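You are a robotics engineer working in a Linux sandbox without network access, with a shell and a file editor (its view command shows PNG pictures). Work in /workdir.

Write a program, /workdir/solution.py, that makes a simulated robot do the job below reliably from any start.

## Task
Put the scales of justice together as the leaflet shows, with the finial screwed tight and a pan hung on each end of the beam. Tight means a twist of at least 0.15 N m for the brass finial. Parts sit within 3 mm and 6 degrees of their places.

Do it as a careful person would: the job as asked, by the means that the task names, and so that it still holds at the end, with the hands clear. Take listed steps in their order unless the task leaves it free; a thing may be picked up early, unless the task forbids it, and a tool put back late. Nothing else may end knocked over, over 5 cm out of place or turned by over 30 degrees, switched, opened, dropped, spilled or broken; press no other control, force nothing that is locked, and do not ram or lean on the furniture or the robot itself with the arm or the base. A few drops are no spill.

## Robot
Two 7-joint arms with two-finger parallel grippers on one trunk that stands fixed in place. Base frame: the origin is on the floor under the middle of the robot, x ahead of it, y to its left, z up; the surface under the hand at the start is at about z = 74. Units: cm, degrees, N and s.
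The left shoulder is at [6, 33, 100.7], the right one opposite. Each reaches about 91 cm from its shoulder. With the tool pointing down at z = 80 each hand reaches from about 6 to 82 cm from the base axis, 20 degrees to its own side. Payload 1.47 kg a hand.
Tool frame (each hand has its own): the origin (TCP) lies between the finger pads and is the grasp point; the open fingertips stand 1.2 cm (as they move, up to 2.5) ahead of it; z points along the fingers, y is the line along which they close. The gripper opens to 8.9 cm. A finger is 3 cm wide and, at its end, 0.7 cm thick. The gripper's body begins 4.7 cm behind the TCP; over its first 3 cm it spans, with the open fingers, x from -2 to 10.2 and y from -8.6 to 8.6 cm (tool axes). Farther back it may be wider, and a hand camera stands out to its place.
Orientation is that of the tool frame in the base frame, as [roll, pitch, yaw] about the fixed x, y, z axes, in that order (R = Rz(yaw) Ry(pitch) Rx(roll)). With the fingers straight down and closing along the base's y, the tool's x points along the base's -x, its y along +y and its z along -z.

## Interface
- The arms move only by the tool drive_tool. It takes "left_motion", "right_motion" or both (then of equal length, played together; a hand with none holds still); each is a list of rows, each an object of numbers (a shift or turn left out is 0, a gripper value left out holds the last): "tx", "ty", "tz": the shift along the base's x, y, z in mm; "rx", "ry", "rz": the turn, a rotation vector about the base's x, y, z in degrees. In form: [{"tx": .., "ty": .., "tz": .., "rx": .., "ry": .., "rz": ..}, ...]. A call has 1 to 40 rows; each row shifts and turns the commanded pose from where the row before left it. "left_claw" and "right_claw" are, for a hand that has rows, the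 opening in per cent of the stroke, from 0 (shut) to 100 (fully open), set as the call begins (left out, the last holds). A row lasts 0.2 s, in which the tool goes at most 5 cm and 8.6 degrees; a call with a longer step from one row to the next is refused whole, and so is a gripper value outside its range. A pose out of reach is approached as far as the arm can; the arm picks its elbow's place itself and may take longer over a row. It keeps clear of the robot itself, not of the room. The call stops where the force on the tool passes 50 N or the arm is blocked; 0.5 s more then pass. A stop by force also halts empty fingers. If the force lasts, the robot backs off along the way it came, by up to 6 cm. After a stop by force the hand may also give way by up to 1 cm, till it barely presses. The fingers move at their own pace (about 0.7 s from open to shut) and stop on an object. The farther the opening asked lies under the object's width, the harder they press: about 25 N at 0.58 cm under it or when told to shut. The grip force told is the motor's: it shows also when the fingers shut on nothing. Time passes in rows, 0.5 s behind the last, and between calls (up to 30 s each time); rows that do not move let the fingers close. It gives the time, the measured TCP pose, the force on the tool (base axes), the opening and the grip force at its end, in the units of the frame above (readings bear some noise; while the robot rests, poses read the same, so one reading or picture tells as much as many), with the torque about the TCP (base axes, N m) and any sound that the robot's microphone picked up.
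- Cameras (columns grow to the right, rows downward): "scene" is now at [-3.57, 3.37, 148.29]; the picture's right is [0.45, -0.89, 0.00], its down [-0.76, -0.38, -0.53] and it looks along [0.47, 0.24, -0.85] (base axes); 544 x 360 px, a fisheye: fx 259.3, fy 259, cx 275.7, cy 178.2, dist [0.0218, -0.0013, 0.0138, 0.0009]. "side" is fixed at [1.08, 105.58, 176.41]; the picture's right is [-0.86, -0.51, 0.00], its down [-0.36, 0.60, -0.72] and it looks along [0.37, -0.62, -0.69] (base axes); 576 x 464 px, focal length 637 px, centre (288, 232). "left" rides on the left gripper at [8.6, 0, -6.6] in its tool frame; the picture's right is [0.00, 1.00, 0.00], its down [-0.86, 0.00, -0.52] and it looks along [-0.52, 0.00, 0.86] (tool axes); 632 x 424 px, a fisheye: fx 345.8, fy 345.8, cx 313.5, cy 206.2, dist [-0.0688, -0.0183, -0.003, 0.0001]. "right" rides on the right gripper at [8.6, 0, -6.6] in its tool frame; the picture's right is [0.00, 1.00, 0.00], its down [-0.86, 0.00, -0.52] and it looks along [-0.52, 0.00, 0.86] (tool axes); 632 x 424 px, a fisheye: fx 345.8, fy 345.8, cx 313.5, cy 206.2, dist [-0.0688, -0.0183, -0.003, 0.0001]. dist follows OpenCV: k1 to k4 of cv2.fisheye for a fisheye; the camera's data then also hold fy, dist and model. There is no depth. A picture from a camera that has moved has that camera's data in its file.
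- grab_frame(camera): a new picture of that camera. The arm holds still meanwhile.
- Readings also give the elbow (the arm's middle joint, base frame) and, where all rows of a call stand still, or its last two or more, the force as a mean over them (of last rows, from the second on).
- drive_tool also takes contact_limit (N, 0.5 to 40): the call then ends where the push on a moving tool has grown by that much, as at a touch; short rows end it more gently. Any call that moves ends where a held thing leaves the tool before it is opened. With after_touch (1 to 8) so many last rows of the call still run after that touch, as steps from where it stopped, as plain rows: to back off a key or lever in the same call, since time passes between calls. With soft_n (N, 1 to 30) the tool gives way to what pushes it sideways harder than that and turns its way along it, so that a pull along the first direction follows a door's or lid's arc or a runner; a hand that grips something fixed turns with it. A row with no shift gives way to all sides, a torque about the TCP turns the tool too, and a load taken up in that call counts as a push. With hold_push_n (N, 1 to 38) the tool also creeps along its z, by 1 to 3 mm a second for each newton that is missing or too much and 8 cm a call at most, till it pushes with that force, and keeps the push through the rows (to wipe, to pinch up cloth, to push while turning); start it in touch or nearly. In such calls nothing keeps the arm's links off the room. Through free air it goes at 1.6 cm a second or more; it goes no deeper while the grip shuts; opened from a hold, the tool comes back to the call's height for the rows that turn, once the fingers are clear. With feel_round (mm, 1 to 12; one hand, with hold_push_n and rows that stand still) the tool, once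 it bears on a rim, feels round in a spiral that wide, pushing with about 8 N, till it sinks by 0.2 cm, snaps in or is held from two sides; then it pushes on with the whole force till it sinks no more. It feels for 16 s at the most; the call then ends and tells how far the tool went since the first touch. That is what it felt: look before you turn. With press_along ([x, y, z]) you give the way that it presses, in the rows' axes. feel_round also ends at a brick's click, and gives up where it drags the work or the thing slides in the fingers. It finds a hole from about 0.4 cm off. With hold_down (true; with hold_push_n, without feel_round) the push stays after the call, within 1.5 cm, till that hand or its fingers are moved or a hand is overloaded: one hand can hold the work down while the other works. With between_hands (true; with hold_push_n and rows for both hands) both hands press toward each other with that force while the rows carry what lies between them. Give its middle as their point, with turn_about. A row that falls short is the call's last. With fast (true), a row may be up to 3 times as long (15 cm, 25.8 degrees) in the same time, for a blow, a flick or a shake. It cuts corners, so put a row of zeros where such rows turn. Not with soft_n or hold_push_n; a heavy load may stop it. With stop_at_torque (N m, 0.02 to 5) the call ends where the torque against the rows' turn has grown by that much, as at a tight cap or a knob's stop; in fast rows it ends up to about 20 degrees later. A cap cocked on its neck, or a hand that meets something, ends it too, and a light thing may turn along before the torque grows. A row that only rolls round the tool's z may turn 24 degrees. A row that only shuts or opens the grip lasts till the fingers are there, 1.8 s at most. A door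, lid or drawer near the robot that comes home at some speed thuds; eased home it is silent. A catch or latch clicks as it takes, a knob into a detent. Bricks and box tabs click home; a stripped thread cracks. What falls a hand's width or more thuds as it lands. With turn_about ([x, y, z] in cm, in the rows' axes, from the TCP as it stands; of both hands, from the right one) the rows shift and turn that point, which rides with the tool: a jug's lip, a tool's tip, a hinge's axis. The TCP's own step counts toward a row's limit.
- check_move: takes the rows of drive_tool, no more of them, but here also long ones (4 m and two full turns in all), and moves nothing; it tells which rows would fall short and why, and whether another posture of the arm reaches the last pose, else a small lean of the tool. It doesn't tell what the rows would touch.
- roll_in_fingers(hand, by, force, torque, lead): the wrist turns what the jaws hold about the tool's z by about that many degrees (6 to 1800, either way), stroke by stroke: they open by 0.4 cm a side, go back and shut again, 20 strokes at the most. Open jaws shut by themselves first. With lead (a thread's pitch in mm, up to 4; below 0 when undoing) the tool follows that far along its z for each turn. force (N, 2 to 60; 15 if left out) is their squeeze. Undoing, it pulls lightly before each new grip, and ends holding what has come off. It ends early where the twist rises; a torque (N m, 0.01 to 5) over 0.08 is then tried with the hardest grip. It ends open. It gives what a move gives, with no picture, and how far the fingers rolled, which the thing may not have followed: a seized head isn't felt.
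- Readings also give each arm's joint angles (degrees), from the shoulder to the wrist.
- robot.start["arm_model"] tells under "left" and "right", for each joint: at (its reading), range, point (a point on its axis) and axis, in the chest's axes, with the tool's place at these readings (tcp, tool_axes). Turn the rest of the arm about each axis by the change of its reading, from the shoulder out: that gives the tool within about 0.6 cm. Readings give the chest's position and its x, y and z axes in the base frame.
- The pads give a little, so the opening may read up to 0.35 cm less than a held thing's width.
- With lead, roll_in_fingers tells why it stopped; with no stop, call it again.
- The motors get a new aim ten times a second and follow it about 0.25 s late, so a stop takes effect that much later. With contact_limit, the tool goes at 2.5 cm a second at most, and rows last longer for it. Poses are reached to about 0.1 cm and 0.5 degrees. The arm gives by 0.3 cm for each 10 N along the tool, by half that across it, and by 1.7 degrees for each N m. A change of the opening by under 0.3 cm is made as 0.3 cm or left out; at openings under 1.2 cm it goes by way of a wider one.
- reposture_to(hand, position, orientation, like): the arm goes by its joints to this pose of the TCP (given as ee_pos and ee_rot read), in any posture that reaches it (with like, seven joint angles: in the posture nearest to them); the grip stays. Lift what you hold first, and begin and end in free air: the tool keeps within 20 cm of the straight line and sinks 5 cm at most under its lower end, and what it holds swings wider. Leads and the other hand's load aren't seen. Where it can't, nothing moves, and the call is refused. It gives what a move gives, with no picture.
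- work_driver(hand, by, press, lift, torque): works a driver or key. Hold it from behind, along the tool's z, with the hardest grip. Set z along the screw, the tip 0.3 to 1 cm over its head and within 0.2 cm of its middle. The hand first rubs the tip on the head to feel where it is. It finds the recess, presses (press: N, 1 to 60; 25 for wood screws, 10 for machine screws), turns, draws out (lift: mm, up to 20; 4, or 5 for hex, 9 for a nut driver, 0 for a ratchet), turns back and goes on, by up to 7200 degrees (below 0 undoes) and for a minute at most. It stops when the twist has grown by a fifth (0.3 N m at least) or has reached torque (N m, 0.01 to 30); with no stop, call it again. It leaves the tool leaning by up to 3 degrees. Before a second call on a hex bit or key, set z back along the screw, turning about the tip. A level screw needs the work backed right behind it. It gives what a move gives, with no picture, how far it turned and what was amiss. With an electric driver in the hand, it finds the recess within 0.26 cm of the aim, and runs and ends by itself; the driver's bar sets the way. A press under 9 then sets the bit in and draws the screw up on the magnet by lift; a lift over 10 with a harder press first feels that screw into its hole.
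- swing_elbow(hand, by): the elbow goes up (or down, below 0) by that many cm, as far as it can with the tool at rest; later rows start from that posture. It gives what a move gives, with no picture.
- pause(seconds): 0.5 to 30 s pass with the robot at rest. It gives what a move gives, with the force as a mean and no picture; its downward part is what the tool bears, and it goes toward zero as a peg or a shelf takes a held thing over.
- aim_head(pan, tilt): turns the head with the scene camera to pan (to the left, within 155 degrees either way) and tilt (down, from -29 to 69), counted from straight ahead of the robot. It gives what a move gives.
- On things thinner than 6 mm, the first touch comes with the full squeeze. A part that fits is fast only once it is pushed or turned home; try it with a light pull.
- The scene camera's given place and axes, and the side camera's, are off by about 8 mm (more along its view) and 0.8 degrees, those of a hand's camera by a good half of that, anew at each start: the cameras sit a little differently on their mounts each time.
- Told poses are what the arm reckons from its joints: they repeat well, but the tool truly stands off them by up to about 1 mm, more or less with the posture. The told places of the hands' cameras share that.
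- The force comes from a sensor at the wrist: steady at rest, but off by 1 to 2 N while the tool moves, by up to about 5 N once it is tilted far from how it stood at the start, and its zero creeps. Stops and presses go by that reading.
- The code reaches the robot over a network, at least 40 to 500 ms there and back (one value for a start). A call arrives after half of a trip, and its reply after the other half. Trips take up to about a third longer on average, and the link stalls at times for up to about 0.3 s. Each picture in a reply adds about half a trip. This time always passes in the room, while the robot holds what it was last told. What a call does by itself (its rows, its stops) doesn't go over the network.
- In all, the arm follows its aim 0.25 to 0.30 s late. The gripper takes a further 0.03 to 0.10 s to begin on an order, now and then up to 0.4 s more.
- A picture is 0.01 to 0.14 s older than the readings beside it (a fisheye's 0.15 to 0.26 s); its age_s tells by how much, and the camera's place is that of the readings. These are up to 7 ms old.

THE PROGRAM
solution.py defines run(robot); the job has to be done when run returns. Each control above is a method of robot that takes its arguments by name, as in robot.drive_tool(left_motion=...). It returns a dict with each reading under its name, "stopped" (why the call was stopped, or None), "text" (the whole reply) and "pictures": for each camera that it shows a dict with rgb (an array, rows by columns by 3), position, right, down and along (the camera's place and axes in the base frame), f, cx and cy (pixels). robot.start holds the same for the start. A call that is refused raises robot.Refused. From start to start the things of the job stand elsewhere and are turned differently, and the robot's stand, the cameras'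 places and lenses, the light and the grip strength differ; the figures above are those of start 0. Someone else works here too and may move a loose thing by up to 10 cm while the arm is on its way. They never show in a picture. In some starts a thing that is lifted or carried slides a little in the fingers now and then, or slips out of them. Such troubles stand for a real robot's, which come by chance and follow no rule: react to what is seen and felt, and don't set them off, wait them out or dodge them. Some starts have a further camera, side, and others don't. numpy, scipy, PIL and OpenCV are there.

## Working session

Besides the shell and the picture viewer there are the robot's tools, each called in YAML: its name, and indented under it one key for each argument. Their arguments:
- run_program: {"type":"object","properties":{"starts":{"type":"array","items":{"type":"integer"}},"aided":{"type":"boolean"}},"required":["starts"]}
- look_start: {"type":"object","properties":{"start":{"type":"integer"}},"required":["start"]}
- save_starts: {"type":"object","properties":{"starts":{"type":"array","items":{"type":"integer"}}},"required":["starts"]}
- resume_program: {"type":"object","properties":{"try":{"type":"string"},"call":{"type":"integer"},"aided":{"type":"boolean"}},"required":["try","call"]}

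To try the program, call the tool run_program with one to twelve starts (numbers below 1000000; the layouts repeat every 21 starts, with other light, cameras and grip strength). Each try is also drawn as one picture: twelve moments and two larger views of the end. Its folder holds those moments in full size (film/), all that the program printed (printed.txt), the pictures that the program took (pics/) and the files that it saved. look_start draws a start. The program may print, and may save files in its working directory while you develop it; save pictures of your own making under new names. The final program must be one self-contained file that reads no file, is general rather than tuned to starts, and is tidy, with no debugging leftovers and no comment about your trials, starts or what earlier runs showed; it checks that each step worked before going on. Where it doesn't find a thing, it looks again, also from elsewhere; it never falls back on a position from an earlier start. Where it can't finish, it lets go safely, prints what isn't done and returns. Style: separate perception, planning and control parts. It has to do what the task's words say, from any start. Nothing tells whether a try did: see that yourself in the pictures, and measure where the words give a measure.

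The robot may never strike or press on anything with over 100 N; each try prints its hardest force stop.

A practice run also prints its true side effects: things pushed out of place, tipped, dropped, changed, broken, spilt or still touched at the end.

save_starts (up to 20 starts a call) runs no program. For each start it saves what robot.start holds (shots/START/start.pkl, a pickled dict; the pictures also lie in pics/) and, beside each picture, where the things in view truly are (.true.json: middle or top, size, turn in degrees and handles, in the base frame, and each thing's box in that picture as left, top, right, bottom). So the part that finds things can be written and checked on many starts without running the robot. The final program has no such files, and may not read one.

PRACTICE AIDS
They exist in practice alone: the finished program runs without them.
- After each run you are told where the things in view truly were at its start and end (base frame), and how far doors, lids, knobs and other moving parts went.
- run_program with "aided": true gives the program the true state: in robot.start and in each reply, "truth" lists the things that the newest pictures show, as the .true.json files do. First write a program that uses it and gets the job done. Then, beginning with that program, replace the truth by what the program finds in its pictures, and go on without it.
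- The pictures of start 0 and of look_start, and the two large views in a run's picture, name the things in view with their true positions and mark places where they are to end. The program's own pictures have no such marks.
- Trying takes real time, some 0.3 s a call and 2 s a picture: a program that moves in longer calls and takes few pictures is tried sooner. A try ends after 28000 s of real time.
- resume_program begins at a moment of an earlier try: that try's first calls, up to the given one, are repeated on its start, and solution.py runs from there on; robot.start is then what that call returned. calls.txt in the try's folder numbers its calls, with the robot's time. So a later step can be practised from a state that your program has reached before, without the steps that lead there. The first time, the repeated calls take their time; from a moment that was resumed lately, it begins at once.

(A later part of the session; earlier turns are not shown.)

```bash
cd /workdir && cat src/c_vision.py
```

```text
# ---------------------------------------------------------------------------
# Perception: pictures and their cameras
# ---------------------------------------------------------------------------

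NOMINAL_TABLE = 74.0
COARSE = 2               # masks and silhouettes use every second pixel


class Calibration:
    """What is known of both hand cameras' mounts and of the table's height."""

    def __init__(self):
        self.mean = np.r_[np.zeros(12), NOMINAL_TABLE]
        self.information = np.diag(np.r_[[0.6] * 3, [0.008] * 3, [0.6] * 3, [0.008] * 3, 0.05] ** -2.0)

    @staticmethod
    def slot(hand):
        return slice(6 * HANDS.index(hand), 6 * HANDS.index(hand) + 6)

    @property
    def table(self):
        return self.mean[12]


class View:
    """A hand camera's picture with its lens, its place and maps of its colours."""

    def __init__(self, hand, picture, calibration, tool, opening):
        self.hand, self.calibration, self.tool = hand, calibration, tool
        self.fingers = hand_shape(opening, 0.12), tool
        self.rgb = np.asarray(picture["rgb"])[..., :3]
        self.size = np.array(self.rgb.shape[1::-1])
        self.focal = np.array([picture["f"], picture.get("fy", picture["f"])])
        self.centre = np.array([picture["cx"], picture["cy"]])
        self.bend = np.asarray(picture["dist"])
        u, _, vt = np.linalg.svd(np.column_stack([picture[k] for k in ("right", "down", "along")]))
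        self.told = pose(u @ vt, picture["position"])
        self.smooth = cv2.GaussianBlur(self.rgb.astype(np.float32), (0, 0), 0.6)
        self.maps = self._colour_maps()
        self.grid = np.stack(np.meshgrid(*(np.arange(0, n, COARSE) for n in self.size)), -1)

    @property
    def pose(self):
        return self.told @ twist(self.calibration.mean[Calibration.slot(self.hand)])

    def _bent(self, angle):
        return angle * np.polyval(np.r_[self.bend[::-1], 1], angle * angle)

    def image(self, points):
        """Pixels of points given in the camera's frame."""
        radius = np.hypot(points[..., 0], points[..., 1]) + 1e-12
        angle = np.arctan2(radius, points[..., 2])
        bent = self._bent(np.minimum(angle, 1.35)) + np.maximum(angle - 1.35, 0)
        return self.centre + self.focal * points[..., :2] * (bent / radius)[..., None]

    def project(self, points):
        return self.image(apply(inv(self.pose), points))

    def rays(self, pixels):
        flat = (np.asarray(pixels, float) - self.centre) / self.focal
        bent = np.linalg.norm(flat, axis=-1, keepdims=True) + 1e-12
        angles = np.linspace(0, 1.35, 200)
        angle = np.interp(bent, self._bent(angles), angles)
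        return np.concatenate([flat / bent * np.sin(angle), np.cos(angle)], -1) @ self.pose[:3, :3].T

    def cast(self, pixels, height):
        """Where the rays through these pixels meet a level plane."""
        eye, ray = self.pose[:3, 3], self.rays(pixels)
        return eye + ray * ((height - eye[2]) / np.minimum(ray[..., 2], -1e-3))[..., None]

    def shows(self, pixels, margin=0):
        inside = ((pixels >= margin) & (pixels <= self.size - 1 - margin)).all(-1)
        return inside & (np.linalg.norm((pixels - self.centre) / self.focal, axis=-1) < 0.93)

    def sample(self, layer, pixels):
        grid = pixels.astype(np.float32).reshape(len(pixels), -1, 2)
        values = cv2.remap(layer, grid[..., 0], grid[..., 1], cv2.INTER_LINEAR, borderMode=cv2.BORDER_REPLICATE)
        return values.reshape(pixels.shape[:-1] + layer.shape[2:])

    def behind(self, shape, T):
        """A coarse mask of the rays that meet a large shape."""
        eye = self.pose[:3, 3]
        far = eye + 200 * self.rays(self.grid).reshape(-1, 3)
        return shape.hides(apply(inv(T), eye), apply(inv(T), far)).reshape(self.grid.shape[:2])

    def outlines(self, shape, T):
        """The outlines of a small shape's solids, in coarse pixels."""
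        pixels = (self.project(apply(T, shape.corners)) / COARSE).astype(np.float32)
        return [cv2.convexHull(part)[:, 0] for part in np.split(pixels, shape.splits)]

    def silhouette(self, shape, T):
        return paint(self.outlines(shape, T), np.zeros(2), self.grid.shape[1::-1])

    def _colour_maps(self):
        """Maps from 0 to 1 for each material, judged against the table's own tint."""
        soft = cv2.GaussianBlur(self.rgb.astype(np.float32), (0, 0), 0.9)
        red, green, blue = np.moveaxis(np.log(soft + 8), -1, 0)
        yellowness, redness, light = green - blue, red - green, soft.mean(-1)
        spots = np.stack(np.meshgrid(np.arange(30, 85, 1.5), np.arange(-35, 68, 1.5), NOMINAL_TABLE), -1).reshape(-1, 3)
        pixels = self.project(spots)
        pixels = pixels[self.shows(pixels)].astype(int)
        if len(pixels) < 50:
            pixels = np.argwhere(light[::8, ::8] >= np.median(light))[:, ::-1] * 8
        tints = np.array([layer[pixels[:, 1], pixels[:, 0]] for layer in (yellowness, redness, light)]).T
        tints = tints[tints[:, 2] >= 0.5 * np.percentile(tints[:, 2], 75)]
        warmth = tints[:, 0] + tints[:, 1]
        tint = np.median(tints[warmth < np.percentile(warmth, 15) + 0.07], axis=0)
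        yellowness, redness, light = yellowness - tint[0], redness - tint[1], light / tint[2]
        warmth = yellowness + redness

        def above(layer, level, width):
            return np.clip((layer - level) / width + 0.5, 0, 1).astype(np.float32)

        lit = above(light, 0.15, 0.1)
        brass = above(warmth, 0.45, 0.3) * above(yellowness, 0.05, 0.1) * above(redness, 0.08, 0.1) * lit
        marble = above(yellowness - redness, 0.085, 0.05) * above(yellowness, 0.06, 0.05) * (1 - brass) * lit
        table = (above(-warmth, -0.12, 0.08) * above(-yellowness, -0.06, 0.05) * above(yellowness, -0.15, 0.05)
                 * above(light, 0.35, 0.1))
        glare = np.maximum(above(light, 1.45, 0.2), above(soft.min(-1), 235, 15)) * above(warmth, 0.14, 0.08)
        return {"brass": brass, "marble": marble, "table": table, "glare": glare}


def paint(outlines, origin, size):
    canvas = np.zeros(tuple(size[::-1]), np.uint8)
    for outline in outlines:
        cv2.fillConvexPoly(canvas, np.round((outline - origin) * 16).astype(np.int32), 1, shift=4)
    return canvas > 0


def grown(mask, radius):
    kernel = cv2.getStructuringElement(cv2.MORPH_ELLIPSE, (2 * radius + 1,) * 2)
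    return cv2.dilate(mask.astype(np.uint8), kernel) > 0


# ---------------------------------------------------------------------------
# Perception: fitting shapes to the edges in pictures
# ---------------------------------------------------------------------------

ARM_SLACK = np.r_[[0.04] * 3, [0.001] * 3]       # how far a told hand pose may be off
EDGE_NOISE = 1.0                                 # px, allowing for neighbours that err alike


class Body:
    """Pieces that move as one, with the doubt about their pose.

    The doubt is a shift (cm) and a turn (rad) in the axes of a frame."""

    def __init__(self, pieces, frame, doubt, grounded=False):
        self.start, self.frame, self.doubt, self.grounded = list(pieces), frame, np.asarray(doubt, float), grounded
        self.motion = np.eye(4)
        self.support = self.edges = 0

    @property
    def pieces(self):
        return [(shape, colour, self.motion @ T) for shape, colour, T in self.start]

    @property
    def fit(self):
        """The share of the visible outline that lies on edges."""
        return self.support / (self.edges + 10)


class Trace:
    """A piece's visible outline in a view, with the picture sampled across it."""

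    def __init__(self, view, camera, piece, screens, reach):
        shape, self.colour, T = piece
        eye = apply(inv(T), camera[:3, 3])
        points, tangents = shape.contour(eye)
        to_camera = inv(camera) @ T
        keep = view.shows(view.image(apply(to_camera, points)), 4) & ~shape.hides(eye, points)
        for other, place in screens:
            keep[keep] = ~other.hides(apply(inv(place), camera[:3, 3]), apply(inv(place) @ T, points[keep]))
        points, tangents = points[keep], tangents[keep]
        across = unit(np.cross(tangents, points - eye))
        behind = [shape.hides(eye, eye + 4 * (points + side * 0.07 * across - eye)) for side in (1, -1)]
        self.inward = behind[0].astype(int) - behind[1]
        self.world, self.local = apply(T, points), apply(to_camera, points)
        self.pixels = view.image(self.local)
        rates = np.stack([view.image(self.local + 0.01 * axis) - self.pixels for axis in np.eye(3)], -1) / 0.01
        along = unit(np.einsum("nij,nj->ni", rates, tangents @ to_camera[:3, :3].T))
        self.normals = along[:, ::-1] * (1, -1)
        self.gradient = np.einsum("ni,nij->nj", self.normals, rates)
        self.inward = self.inward * np.sign((self.gradient * (across @ to_camera[:3, :3].T)).sum(1))
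        self.steps = np.arange(-reach - 1, reach + 1.1, 0.5)
        self.strength = self._strength(view, along) if len(points) else np.zeros((0, len(self.steps)))

    def _strength(self, view, along):
        steps = np.r_[self.steps[0] - 0.5, self.steps, self.steps[-1] + 0.5]
        grid = (self.pixels[:, None, None] + steps[:, None, None] * self.normals[:, None, None]
                + np.array([-1, 0, 1])[:, None] * along[:, None, None])
        colours = view.sample(view.smooth, grid).mean(2)
        change = colours[:, 2:] - colours[:, :-2]
        light = change.mean(2, keepdims=True)
        strength = np.sqrt(light[..., 0] ** 2 + 3 * ((change - light) ** 2).sum(2))
        material = np.pad(view.sample(view.maps[self.colour], grid[:, :, 1]), ((0, 0), (3, 3)), mode="edge")
        entering = (material[:, 8:] - material[:, :-8]) * self.inward[:, None]
        self.belief = np.where(self.inward[:, None] != 0, np.clip(0.4 + entering, 0.15, 1.0), 0.6)
        return strength

    def best_shift(self, reach):
        """The shift in the picture that lays most of the outline on edges."""
        span = np.arange(-reach, reach + 0.1, 0.5 if reach < 10 else 1.0)
        shifts = np.stack(np.meshgrid(span, span), -1).reshape(-1, 2)
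        shifts = shifts[np.linalg.norm(shifts, axis=1) <= reach]
        index = np.round((self.normals @ shifts.T - self.steps[0]) * 2).astype(int)
        return shifts, np.take_along_axis(np.sqrt(self.strength) * self.belief, index, 1).sum(0)

    def offsets(self, shift_px, width):
        """Each sample's distance to its edge in px, and a weight for it."""
        s = self.strength
        peak = (s[:, 1:-1] >= s[:, 2:]) & (s[:, 1:-1] > s[:, :-2]) & (s[:, 1:-1] > 4)
        near = np.exp(-0.5 * ((self.steps[1:-1] - (self.normals @ shift_px)[:, None]) / width) ** 2)
        merit = peak * np.sqrt(s[:, 1:-1]) * self.belief[:, 1:-1] * near
        rows, best = np.arange(len(s)), merit.argmax(1) + 1
        before, top, after = s[rows, best - 1], s[rows, best], s[rows, best + 1]
        offset = self.steps[best] + 0.25 * (before - after) / np.minimum(before - 2 * top + after, -1e-6)
        return offset, (merit.max(1) > 0.05) * np.minimum(1, top / 20)


def adjust(bodies, views, screens=(), reaches=(8, 5, 3, 2, 2, 2), learn=False):
    """Move the bodies so that their outlines lie on the edges in the views.

    Screens are other (shape, pose) pairs that may hide them. With learn, the
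    cameras' mounts and the table's height are improved as well."""
    calibration = views[0].calibration
    first_body = 13 + 6 * len(views)
    prior = np.diag(np.r_[np.zeros(13), np.concatenate([ARM_SLACK] * len(views) + [b.doubt for b in bodies]) ** -2.0])
    prior[:13, :13] = calibration.information if learn else np.eye(13) * 1e12
    state = np.zeros(len(prior))
    for reach in reaches:
        normal, pull = prior.copy(), -prior @ state
        for body in bodies:
            body.support = body.edges = 0
        for v, view in enumerate(views):
            mount, own = Calibration.slot(view.hand), slice(13 + 6 * v, 19 + 6 * v)
            camera = view.pose @ twist(state[mount] + state[own])
            for b, body in enumerate(bodies):
                traces = []
                for i, piece in enumerate(body.pieces):
                    others = [(s, T) for o in bodies for j, (s, _, T) in enumerate(o.pieces) if (o, j) != (body, i)]
                    traces.append(Trace(view, camera, piece, others + list(screens) + [view.fingers], reach))
                traces = [t for t in traces if len(t.pixels) > 5]
                jump = np.zeros(2)
                if reach > 2 and traces:
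                    votes = [t.best_shift(reach) for t in traces]
                    jump = votes[0][0][np.argmax(sum(merit for _, merit in votes))]
                for trace in traces:
                    offset, weight = trace.offsets(jump, 1.5 + 0.1 * reach)
                    body.edges += len(offset)
                    body.support += np.sum((weight > 0) & (np.abs(offset) < 1.0))
                    weight = weight / (1 + ((offset - trace.normals @ jump) / (0.25 * reach)) ** 2) / EDGE_NOISE ** 2
                    rates = np.zeros((len(offset), len(state)))
                    rates[:, mount] = rates[:, own] = -np.c_[trace.gradient, np.cross(trace.local, trace.gradient)]
                    gradient = trace.gradient @ camera[:3, :3].T
                    frame = body.frame @ shift(*state[first_body + 6 * b:][:3])
                    framed = gradient @ frame[:3, :3]
                    rates[:, first_body + 6 * b:][:, :6] = np.c_[framed, np.cross(apply(inv(frame), trace.world), framed)]
                    rates[:, 12] = gradient[:, 2] * body.grounded
                    normal += rates.T @ (rates * weight[:, None])
                    pull += rates.T @ (weight * offset)
        state += np.linalg.solve(normal, pull)
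        for b, body in enumerate(bodies):
            moved = body.frame @ twist(state[first_body + 6 * b:][:6]) @ inv(body.frame)
            body.motion = shift(z=state[12] * body.grounded) @ moved
    if learn:
        calibration.mean += state[:13]
        calibration.information = np.linalg.inv(np.linalg.inv(normal)[:13, :13])
```

```bash
cd /workdir && cat src/d_scene.py
```

```text
# ---------------------------------------------------------------------------
# Perception: finding the parts by their silhouettes
# ---------------------------------------------------------------------------

PARTS = ("plinth", "column", "beam", "finial", "pan", "pan")
FIXED = 1e-6             # the doubt about something that cannot change
PERCHED_DOUBT = (0.4, 0.4, 0.2, 0.06, 0.06, 0.1)

Find = namedtuple("Find", "score fill kind pose")


def colour_of(kind):
    return "marble" if kind == "plinth" else "brass"


class Thing:
    """A part or the leaflet. The plinth carries what is mounted on it, as (kind, offset)."""

    def __init__(self, kind, T, perched=False):
        self.kind, self.pose, self.mounted = kind, T, []
        self.perched = perched   # it need not rest flat on the table
        self.fit = 1.0           # the share of its outline that lay on edges when it was last seen
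        self.rise = 0.0          # how much higher it seemed to that camera than it is

    @property
    def pieces(self):
        return [(SHAPES[kind], colour_of(kind), self.pose @ offset)
                for kind, offset in [(self.kind, np.eye(4))] + self.mounted]

    @property
    def middle(self):
        return apply(self.pose, SHAPES[self.kind].middle)

    @property
    def cloud(self):
        return np.vstack([apply(T, shape.cloud) for shape, _, T in self.pieces])

    def moved(self, motion):
        """A copy, as it would stand after a motion."""
        copy = Thing(self.kind, motion @ self.pose)
        copy.mounted = list(self.mounted)
        return copy

    def body(self, rise=FIXED):
        """A body that may slide and turn on the table, or in all ways if perched. Hung pans are left out."""
        if self.perched:
            return Body(self.pieces, shift(*self.middle), PERCHED_DOUBT)
        spin = FIXED if self.kind in ROUND and abs(self.pose[2, 2]) > 0.9 else 0.2
        pieces = [piece for i, piece in enumerate(self.pieces) if i == 0 or piece[0] is not SHAPES["pan"]]
        return Body(pieces, shift(*self.middle), (1, 1, rise, FIXED, FIXED, spin), grounded=True)


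def screens_of(things):
    return [(shape, T) for thing in things for shape, _, T in thing.pieces]


class Clues:
    """What a view says for and against a part, pixel by pixel, leaving out what is known."""

    def __init__(self, view, leaflet, screens=()):
        self.view = view
        self.clear = view.shows(view.grid) & ~view.behind(*view.fingers)
        if leaflet:
            self.clear &= ~grown(view.behind(SHAPES["leaflet"], leaflet.pose), 4)
        self.explain(screens)

    def explain(self, screens):
        claimed = np.zeros_like(self.clear)
        for shape, T in screens:
            if apply(inv(self.view.pose) @ T, shape.middle)[2] > 0:
                claimed |= self.view.silhouette(shape, T)
        self.free = self.clear & ~grown(claimed, 2)
        maps = {name: layer[::COARSE, ::COARSE] for name, layer in self.view.maps.items()}
        maps["brass"] = np.maximum(maps["brass"], 0.7 * maps["glare"])
        self.table, self.marble = maps["table"] * self.clear, maps["marble"] * self.clear
        self.evidence = {colour: (1.2 * maps[colour] - 0.2) * self.free - 0.8 * self.table
                         for colour in ("brass", "marble")}

    def weigh(self, kind, T):
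        """The evidence for a part at this pose, the number of pixels that could give some, and of all its pixels."""
        outlines = self.view.outlines(SHAPES[kind], T)
        corner, stencil = cutout(outlines)
        return [float((window(layer, corner, stencil.shape[::-1]) * stencil).sum())
                for layer in (self.evidence[colour_of(kind)], self.free)] + [float(stencil.sum())]

    def votes(self, points, plinth):
        """The evidence for brass at each point of a grid, and which points are in plain sight."""
        pixels = self.view.project(points) / COARSE
        layers = np.dstack([self.evidence["brass"] - 0.5 * self.table - 1.3 * self.marble, self.free, self.table])
        votes, free, table = np.moveaxis(self.view.sample(layers.astype(np.float32), pixels), -1, 0)
        seen = self.view.shows(pixels * COARSE) & (free > 0.5)
        unsure, local = seen & (table < 0.5), inv(plinth.pose)
        seen[unsure] = ~SHAPES["plinth"].hides(apply(local, self.view.pose[:3, 3]), apply(local, points[unsure]))
        return votes * seen, seen

    def spots(self, colour, height):
        """Where blobs of a colour lie on the table, if their middles are at this height."""
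        count, labels, stats, centres = cv2.connectedComponentsWithStats((self.evidence[colour] > 0.4).astype(np.uint8))
        spots = []
        for label in 1 + np.flatnonzero(stats[1:, cv2.CC_STAT_AREA] >= 20):
            ring = grown(labels == label, 5) & self.free & (labels == 0)
            spot = self.view.cast(centres[label] * COARSE, height)
            if self.table[ring].sum() > 0.4 * ring.sum() and np.linalg.norm(spot - self.view.pose[:3, 3]) < 75:
                spots.append((stats[label, cv2.CC_STAT_AREA], spot))
        return spots


def cutout(outlines):
    """The corner and the mask of the smallest window round some outlines."""
    points = np.vstack(outlines)
    corner = np.floor(points.min(0)).astype(int)
    return corner, paint(outlines, corner, np.ceil(points.max(0)).astype(int) - corner + 1)


def window(layer, corner, size):
    """A part of a map, with zeros beyond its border."""
    move = np.float32([[1, 0, -corner[0]], [0, 1, -corner[1]]])
    return cv2.warpAffine(layer.astype(np.float32, copy=False), move, tuple(map(int, size)), flags=cv2.INTER_NEAREST)


def slide_match(kind, T, clues, reach, slack):
    """The shift over the table that fits a part best. Views may disagree by slack."""
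    shape, step = SHAPES[kind], reach / 12
    span = np.arange(-12, 13) * step
    slides = np.stack(np.meshgrid(span, span, 0), -1)[:, :, 0]
    middle = apply(T, shape.middle)
    total = np.zeros(slides.shape[:2], np.float32)
    for clue in clues:
        moves = np.round((clue.view.project(middle + slides) - clue.view.project(middle)) / COARSE).astype(int)
        least, most = moves.min((0, 1)), moves.max((0, 1))
        corner, stencil = cutout(clue.view.outlines(shape, T))
        patch = window(clue.evidence[colour_of(kind)], corner + least, most - least + stencil.shape[::-1])
        response = cv2.matchTemplate(patch, stencil.astype(np.float32), cv2.TM_CCORR)
        scores = response[moves[..., 1] - least[1], moves[..., 0] - least[0]]
        total += 0.1 * scores + 0.9 * cv2.dilate(scores, np.ones((1 + 2 * round(slack / step),) * 2))
    return total.max(), shift(*slides[np.unravel_index(total.argmax(), total.shape)]) @ T


def match(kind, poses, clues, slack):
    """The best fit of a part near one of these poses, which share a place on the table."""
    middle = apply(poses[0], SHAPES[kind].middle)
    clues = [clue for clue in clues if clue.view.shows(clue.view.project(middle))]
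    if not clues:
        return Find(0, 0, kind, poses[0])
    fits = sorted((slide_match(kind, T, clues, 4.5, slack) for T in poses), key=lambda fit: -fit[0])
    score, T = max((slide_match(kind, T, clues, 1.8, slack) for _, T in fits[:4]), key=lambda fit: fit[0])
    _, free, whole = np.transpose([clue.weigh(kind, T) for clue in clues])
    return Find(score, score / (free.sum() + 1) if (free > 0.5 * whole).any() else 0, kind, T)


def nudge_match(kind, T, clue, frame, steps):
    """Nudge a pose by ever finer steps (twists in a frame) while its silhouette gains by it."""
    best = clue.weigh(kind, T)[0]
    for scale in (1, 1, 1, 0.5, 0.5, 0.5, 0.25, 0.25, 0.125):
        for step in np.vstack([steps, np.negative(steps)]):
            nudged = frame @ twist(scale * step) @ inv(frame) @ T
            score = clue.weigh(kind, nudged)[0]
            if score > 1.005 * best + 1:
                best, T = score, nudged
    return T


def brass_field(clues, plinth, low, high, step):
    """A grid of points, and how well the views agree that each lies in brass of no known part."""
    points = np.stack(np.meshgrid(*map(np.arange, low, high, [step] * 3), indexing="ij"), -1)
    total, count = 0, 1
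    for clue in clues:
        votes, seen = clue.votes(points, plinth)
        total, count = total + votes, count + seen
    return points, total / count


def brass_places(clues, plinth):
    """Where most unknown brass is, low over the table or at any height by the plinth; the likeliest first."""
    table = plinth.pose[2, 3]
    points, field = brass_field(clues, plinth, (24, -52, table + 0.5), (100, 72, table + 20), 1.0)
    field *= (points[..., 2] < table + 9) | (np.linalg.norm((points - plinth.middle)[..., :2], axis=-1) < 13)
    mass = uniform_filter(np.maximum(field - 0.3, 0), 5, mode="constant")
    for _ in range(3):
        if mass.max() > 0.002:
            place = points[np.unravel_index(mass.argmax(), mass.shape)]
            mass[np.linalg.norm(points - place, axis=-1) < 10] = 0
            yield place


def poses_within(kind, points, field, chains=400):
    """Distinct poses of a part, in any attitude, that lie well inside the brass of a field."""
    shape, chance = SHAPES[kind], np.random.default_rng(0)
    cloud = chance.permutation(shape.cloud)[:90] - shape.middle
    origin, step = points[0, 0, 0], points[1, 1, 1] - points[0, 0, 0]

    def inside(poses):
        return map_coordinates(field, ((apply(poses, cloud) - origin) / step).T, order=1, cval=-1.5).mean(0)

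    seeds = points[field >= np.sort(field, axis=None)[-300]]
    poses = pose(Rotation.from_quat(chance.normal(size=(chains, 4))).as_matrix(), chance.choice(seeds, chains))
    scores = inside(poses)
    for scale in np.geomspace(2.0, 0.08, 150):
        sizes = scale * np.r_[1, 1, 1, 1 / np.sqrt(np.var(cloud, 0).sum() - np.var(cloud, 0))]
        tried = poses @ twist(chance.normal(size=(chains, 6)) * sizes * (chance.random((chains, 6)) < 0.4))
        gains = np.maximum(inside(tried) - scores, 0)
        poses[gains > 0], scores = tried[gains > 0], scores + gains
    found, tree = [], cKDTree(shape.cloud)
    for T in poses[np.argsort(-scores)[:min(120, np.sum(scores > 0))]] @ shift(*-shape.middle):
        if all(tree.query(apply(inv(other) @ T, shape.corners))[0].max() > 0.7 for other in found):
            found.append(T)
    return found[:8]


def stay_heading(T, views, screens):
    """A pan's pose turned about its axis so that its two thin stays lie on lines in the views."""
    turned = T @ turn(Z, np.arange(0, 180, 2))
    stays = np.vstack([np.linspace(cone.a, cone.b, 24)[2:-2] for cone in SHAPES["pan"].solids[2:]])
    points, bare = apply(turned, stays), Shape(SHAPES["pan"].solids[:2])
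    along = np.diff(points.reshape(len(turned), 2, -1, 3), axis=2)[:, :, :1].repeat(len(stays) // 2, 2).reshape(points.shape)
    merit = 0
    for view in views:
        eye = view.pose[:3, 3]
        across = unit(np.cross(along, points - eye)) * (0.13 + 0.005 * np.linalg.norm(points - eye, axis=-1, keepdims=True))
        left, middle, right = (view.sample(view.smooth, view.project(points + side * across)) for side in (-1, 0, 1))
        contrast = np.sqrt(np.maximum(((middle - left) * (middle - right)).sum(-1), 0))
        seen = view.shows(view.project(points))
        for shape, place in [(bare, T), view.fingers] + screens:
            seen &= ~shape.hides(apply(inv(place), eye), apply(inv(place), points.reshape(-1, 3))).reshape(seen.shape)
        merit = merit + (np.sqrt(contrast) * seen).sum(1)
    return turned[np.argmax(merit + np.roll(merit, 1) / 2 + np.roll(merit, -1) / 2)]


def find_leaflet(views, table):
    """The leaflet, by its lower edge: it covers the table behind that, but not before it or beside it."""
    step = 0.5
    spots = np.stack(np.meshgrid(np.arange(60, 104, step), np.arange(-50, 75, step), table, indexing="ij"), -1)[:, :, 0]
    covered, count = 0, 0.5
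    for view in views:
        pixels = view.project(spots)
        seen = view.shows(pixels) * view.sample(Clues(view, None).clear.astype(np.float32), pixels / COARSE)
        covered, count = covered + seen * (1 - 2 * view.sample(view.maps["table"], pixels)), count + seen
    span = np.arange(-26, 26.1, step)
    offsets = np.stack(np.meshgrid(span, span, 0, indexing="ij"), -1)[:, :, 0]
    best, leaflet = 0.4, None
    for yaw in np.arange(-30, 31, 1.5):
        depth, aside, _ = np.moveaxis(apply(turn(Z, -yaw), offsets), -1, 0)
        beyond = np.abs(aside) - LEAFLET_WIDTH / 2
        kernel = (np.abs(depth) < 1.5) * np.where(beyond < 0, np.sign(depth), -3.0 * (beyond < 3) * (depth > 0))
        scores = cv2.filter2D((covered / count).astype(np.float32), -1, kernel / np.abs(kernel).sum(),
                              borderType=cv2.BORDER_CONSTANT)
        if scores.max() > best:
            spot = spots[np.unravel_index(scores.argmax(), scores.shape)]
            best, leaflet = scores.max(), Thing("leaflet", shift(*spot) @ turn(Z, yaw))
    return leaflet


# ---------------------------------------------------------------------------
# Perception: the scene as far as it is known
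# ---------------------------------------------------------------------------

GOOD_FIT = 0.4           # the least share of a part's outline that has to lie on edges
SURE_FIT = 0.68          # a fallen part that fits less well than this may be perched
IN_HAND_DOUBT = (0.5, 0.15, 0.5, 0.015, 0.15, 0.04)
IN_HAND_STEPS = np.diag([0.4, 0, 0.4, 0, 0.08, 0])[[0, 2, 4]]


class Scene:
    def __init__(self):
        self.calibration = Calibration()
        self.calibrated = False
        self.leaflet = None
        self.parts = []          # what stands or lies on the table
        self.held = None         # the part in the working hand
        self.mounted = []        # shared with the plinth, and kept while that is lost from sight
        self.fallen = set()      # kinds that may rest in any way

    @property
    def plinth(self):
        return next((part for part in self.parts if part.kind == "plinth"), None)

    @property
    def missing(self):
        kinds = list(PARTS)
        for kind in [part.kind for part in self.others()] + [kind for kind, _ in self.mounted]:
            kinds.remove(kind)
        return kinds

    def others(self, *things):
        return [part for part in self.parts + [self.held] if part and part not in things]

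    def screens(self, thing):
        """All that may cover a thing in a picture, with what is mounted on it."""
        return screens_of(self.others(thing)) + screens_of([thing])[1:]

    def survey(self, views):
        """Find the leaflet and all parts afresh. The first survey also calibrates the cameras."""
        self.parts = []
        self.leaflet = self.leaflet or find_leaflet(views, self.calibration.table)
        for _ in range(3):
            found = self._detect(views)
            if found and not self.calibrated:
                self._calibrate(found, views)
            for thing in found:
                self._confirm(thing, [thing.pose], views)
            self.fallen.update(self.missing)

    def search(self, views, hints):
        """Look for fallen parts in any attitude, such as on the plinth. Hints are likely (kind, pose) pairs."""
        for part in self.others(self.plinth):
            if part.kind in self.fallen and part.fit < SURE_FIT:
                self.parts.remove(part)
                hints = hints + [(part.kind, part.pose)]
        clues = [Clues(view, self.leaflet) for view in views]
        for kind in self.missing:
            for clue in clues:
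                clue.explain(screens_of(self.others(self.plinth)) + screens_of([self.plinth])[1:])
            for place in brass_places(clues, self.plinth):
                low = np.maximum(place - 12, (0, -99, self.calibration.table))
                starts = poses_within(kind, *brass_field(clues, self.plinth, low, place + 12, 0.3))
                starts += [T for hinted, T in hints if hinted == kind and np.linalg.norm(T[:3, 3] - place) < 12]
                near = sorted((view for view in views if view.shows(view.project(place))),
                              key=lambda view: np.linalg.norm(view.pose[:3, 3] - place))[:7]
                if starts and near:
                    self.parts.append(Thing(kind, starts[0], perched=True))
                    if self._confirm(self.parts[-1], starts, near):
                        break

    def forget(self, thing):
        """Give up what was known of a part; it may have fallen."""
        self.parts = [part for part in self.parts if part is not thing]
        self.held = None if self.held is thing else self.held
        self.fallen.add(thing.kind)

    def update(self, view):
        """Forget the parts that a view shows to be gone, and find them if it shows where they went."""
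        clue = Clues(view, self.leaflet)
        for part in list(self.parts):
            if view.shows(view.project(part.middle)):
                clue.explain(self.screens(part))
                score, free, whole = clue.weigh(part.kind, part.pose)
                if free > max(0.4 * whole, 40) and score < 0.05 * free:
                    self.parts.remove(part)
        if self.missing:
            for thing in self._detect([view]):
                self._confirm(thing, [thing.pose], [view])

    def locate(self, thing, views, rise=FIXED):
        """Measure a part closely; it is forgotten if it does not fit."""
        if thing not in self.parts:
            return False
        slid = match(thing.kind, [thing.pose], [Clues(views[-1], self.leaflet, self.screens(thing))], 0).pose
        starts = [thing.pose, slid] if apart(slid, thing.pose)[0] > 0.4 else [thing.pose]
        return self._confirm(thing, starts, views, rise)

    def locate_plinth(self, views):
        """Measure the plinth closely against this camera, and how far the beam has turned in its play."""
        plinth = self.plinth
        if not self.locate(plinth, views, rise=0.1):
            return False
        for index, (kind, offset) in enumerate(self.mounted):
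            deviation = self.deviation(index, views) if kind == "beam" else None
            if deviation is not None:
                self.mounted[index] = kind, offset @ turn(Z, heading(deviation))
                return self._confirm(plinth, [plinth.pose], views, 0.1)
        return True

    def locate_held(self, view):
        """Measure how the held part sits in the fingers."""
        held, screens = self.held, screens_of(self.parts)
        pads = view.tool @ shift(z=1.5)
        bodies = []
        for start in (held.pose, nudge_match(held.kind, held.pose, Clues(view, self.leaflet, screens), pads, IN_HAND_STEPS)):
            bodies.append(Body(Thing(held.kind, start).pieces, pads, IN_HAND_DOUBT))
            adjust(bodies[-1:], [view], screens, (10, 6, 3, 2, 2))
        best = max(bodies, key=lambda body: body.support)
        held.fit = best.fit
        if best.fit >= GOOD_FIT:
            held.pose = best.pieces[0][2]

    def deviation(self, index, views):
        """How far a mounted part is seen from its seat, as a pose in the seat's frame, or None."""
        kind, offset = self.mounted[index]
        seat = shift(z=self.plinth.rise) @ self.plinth.pose @ offset
        doubt = (0.2, 0.2, 0.5, 0.1, 0.1, 0.2) if kind == "pan" else (0.05, 0.05, 0.5, 0.01, 0.01, 0.1 if kind == "beam" else FIXED)
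        body = Body(Thing(kind, seat).pieces, seat @ shift(z=BOSS_BOTTOM * (kind == "pan")), doubt)
        screens = self.screens(self.plinth)
        del screens[index - len(self.mounted)]
        adjust([body], views, screens + screens_of([self.plinth])[:1], (10, 6, 3, 2, 2))
        return inv(seat) @ body.motion @ seat if body.fit > GOOD_FIT else None

    def _calibrate(self, things, views):
        prior = self.calibration.information
        for reaches in ((12, 8, 5, 3), (4, 2, 2)):
            self.calibration.information = prior
            bodies = [thing.body() for thing in things]
            adjust(bodies, views, (), reaches, learn=True)
            for thing, body in zip(things, bodies):
                thing.pose = body.motion @ thing.pose
        self.leaflet = find_leaflet(views, self.calibration.table) or self.leaflet
        self.calibrated = True

    def _confirm(self, thing, starts, views, rise=FIXED):
        """Fit a part to the edges in the views from the best of some poses, or forget it."""
        screens, fits = screens_of(self.others(thing)), []
        for start in starts:
            thing.pose = start
            for reaches in ((10, 6, 3), (3, 2, 2)):
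                body = thing.body(rise)
                adjust([body], views, screens, reaches)
                risen = 0 if thing.perched else (body.motion @ thing.pose - thing.pose)[2, 3]
                thing.pose = shift(z=-risen) @ body.motion @ thing.pose
                if thing.kind == "pan" and reaches[0] > 3:
                    thing.pose = stay_heading(thing.pose, views, screens)
            fits.append((body.support * body.fit, body.fit, risen, thing.pose))
        _, thing.fit, thing.rise, thing.pose = max(fits, key=lambda fit: fit[0])
        if thing.fit < GOOD_FIT:
            self.parts.remove(thing)
        return thing.fit >= GOOD_FIT

    def _detect(self, views):
        """Find what is missing among the blobs that nothing known accounts for."""
        clues = [Clues(view, self.leaflet) for view in views]
        found = []
        for colour in ("marble", "brass"):
            kinds = [kind for kind in RESTS if colour_of(kind) == colour]
            if not set(kinds) & set(self.missing):
                continue
            for clue in clues:
                clue.explain(screens_of(self.others()))
            spots = [spot for clue in clues for spot in clue.spots(colour, self.calibration.table + 1.5)]
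            tried, finds = [], []
            for _, spot in sorted(spots, key=lambda pair: -pair[0])[:30]:
                if all(np.linalg.norm(spot - other) > 2.5 for other in tried):
                    tried.append(spot)
                    finds.append(max(self._readings(kinds, spot, clues), key=lambda find: find.score))
            taken = [part.cloud for part in self.parts]
            for find in sorted(finds, key=lambda find: -find.score):
                thing = Thing(find.kind, find.pose)
                if find.fill > 0.35 and all(cKDTree(cloud).query(thing.cloud)[0].min() > 0.3 for cloud in taken):
                    taken.append(thing.cloud)
                    if find.kind in self.missing:
                        self._enter(thing, clues)
                        found.append(thing)
        return found

    def _readings(self, kinds, spot, clues):
        """The best fit at a spot of each kind in each of its likely rests."""
        for kind in kinds:
            for attitude, yaws in RESTS[kind][:None if kind in self.fallen else 1 + (kind == "finial")]:
                place = shift(*spot[:2], self.calibration.table) @ turn(Z, np.array(yaws)) @ resting(kind, attitude)
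                yield match(kind, place, clues, 0.2 if self.calibrated else 0.8)

    def _enter(self, thing, clues):
        """Take up a found part. The plinth is turned so that what is mounted on it shows."""
        def shown(T):
            return sum(clue.weigh(kind, T @ offset)[0] for kind, offset in self.mounted for clue in clues)

        if thing.kind == "plinth":
            thing.mounted = self.mounted
            thing.pose = max(thing.pose @ symmetries("plinth"), key=shown)
        self.parts.append(thing)
```

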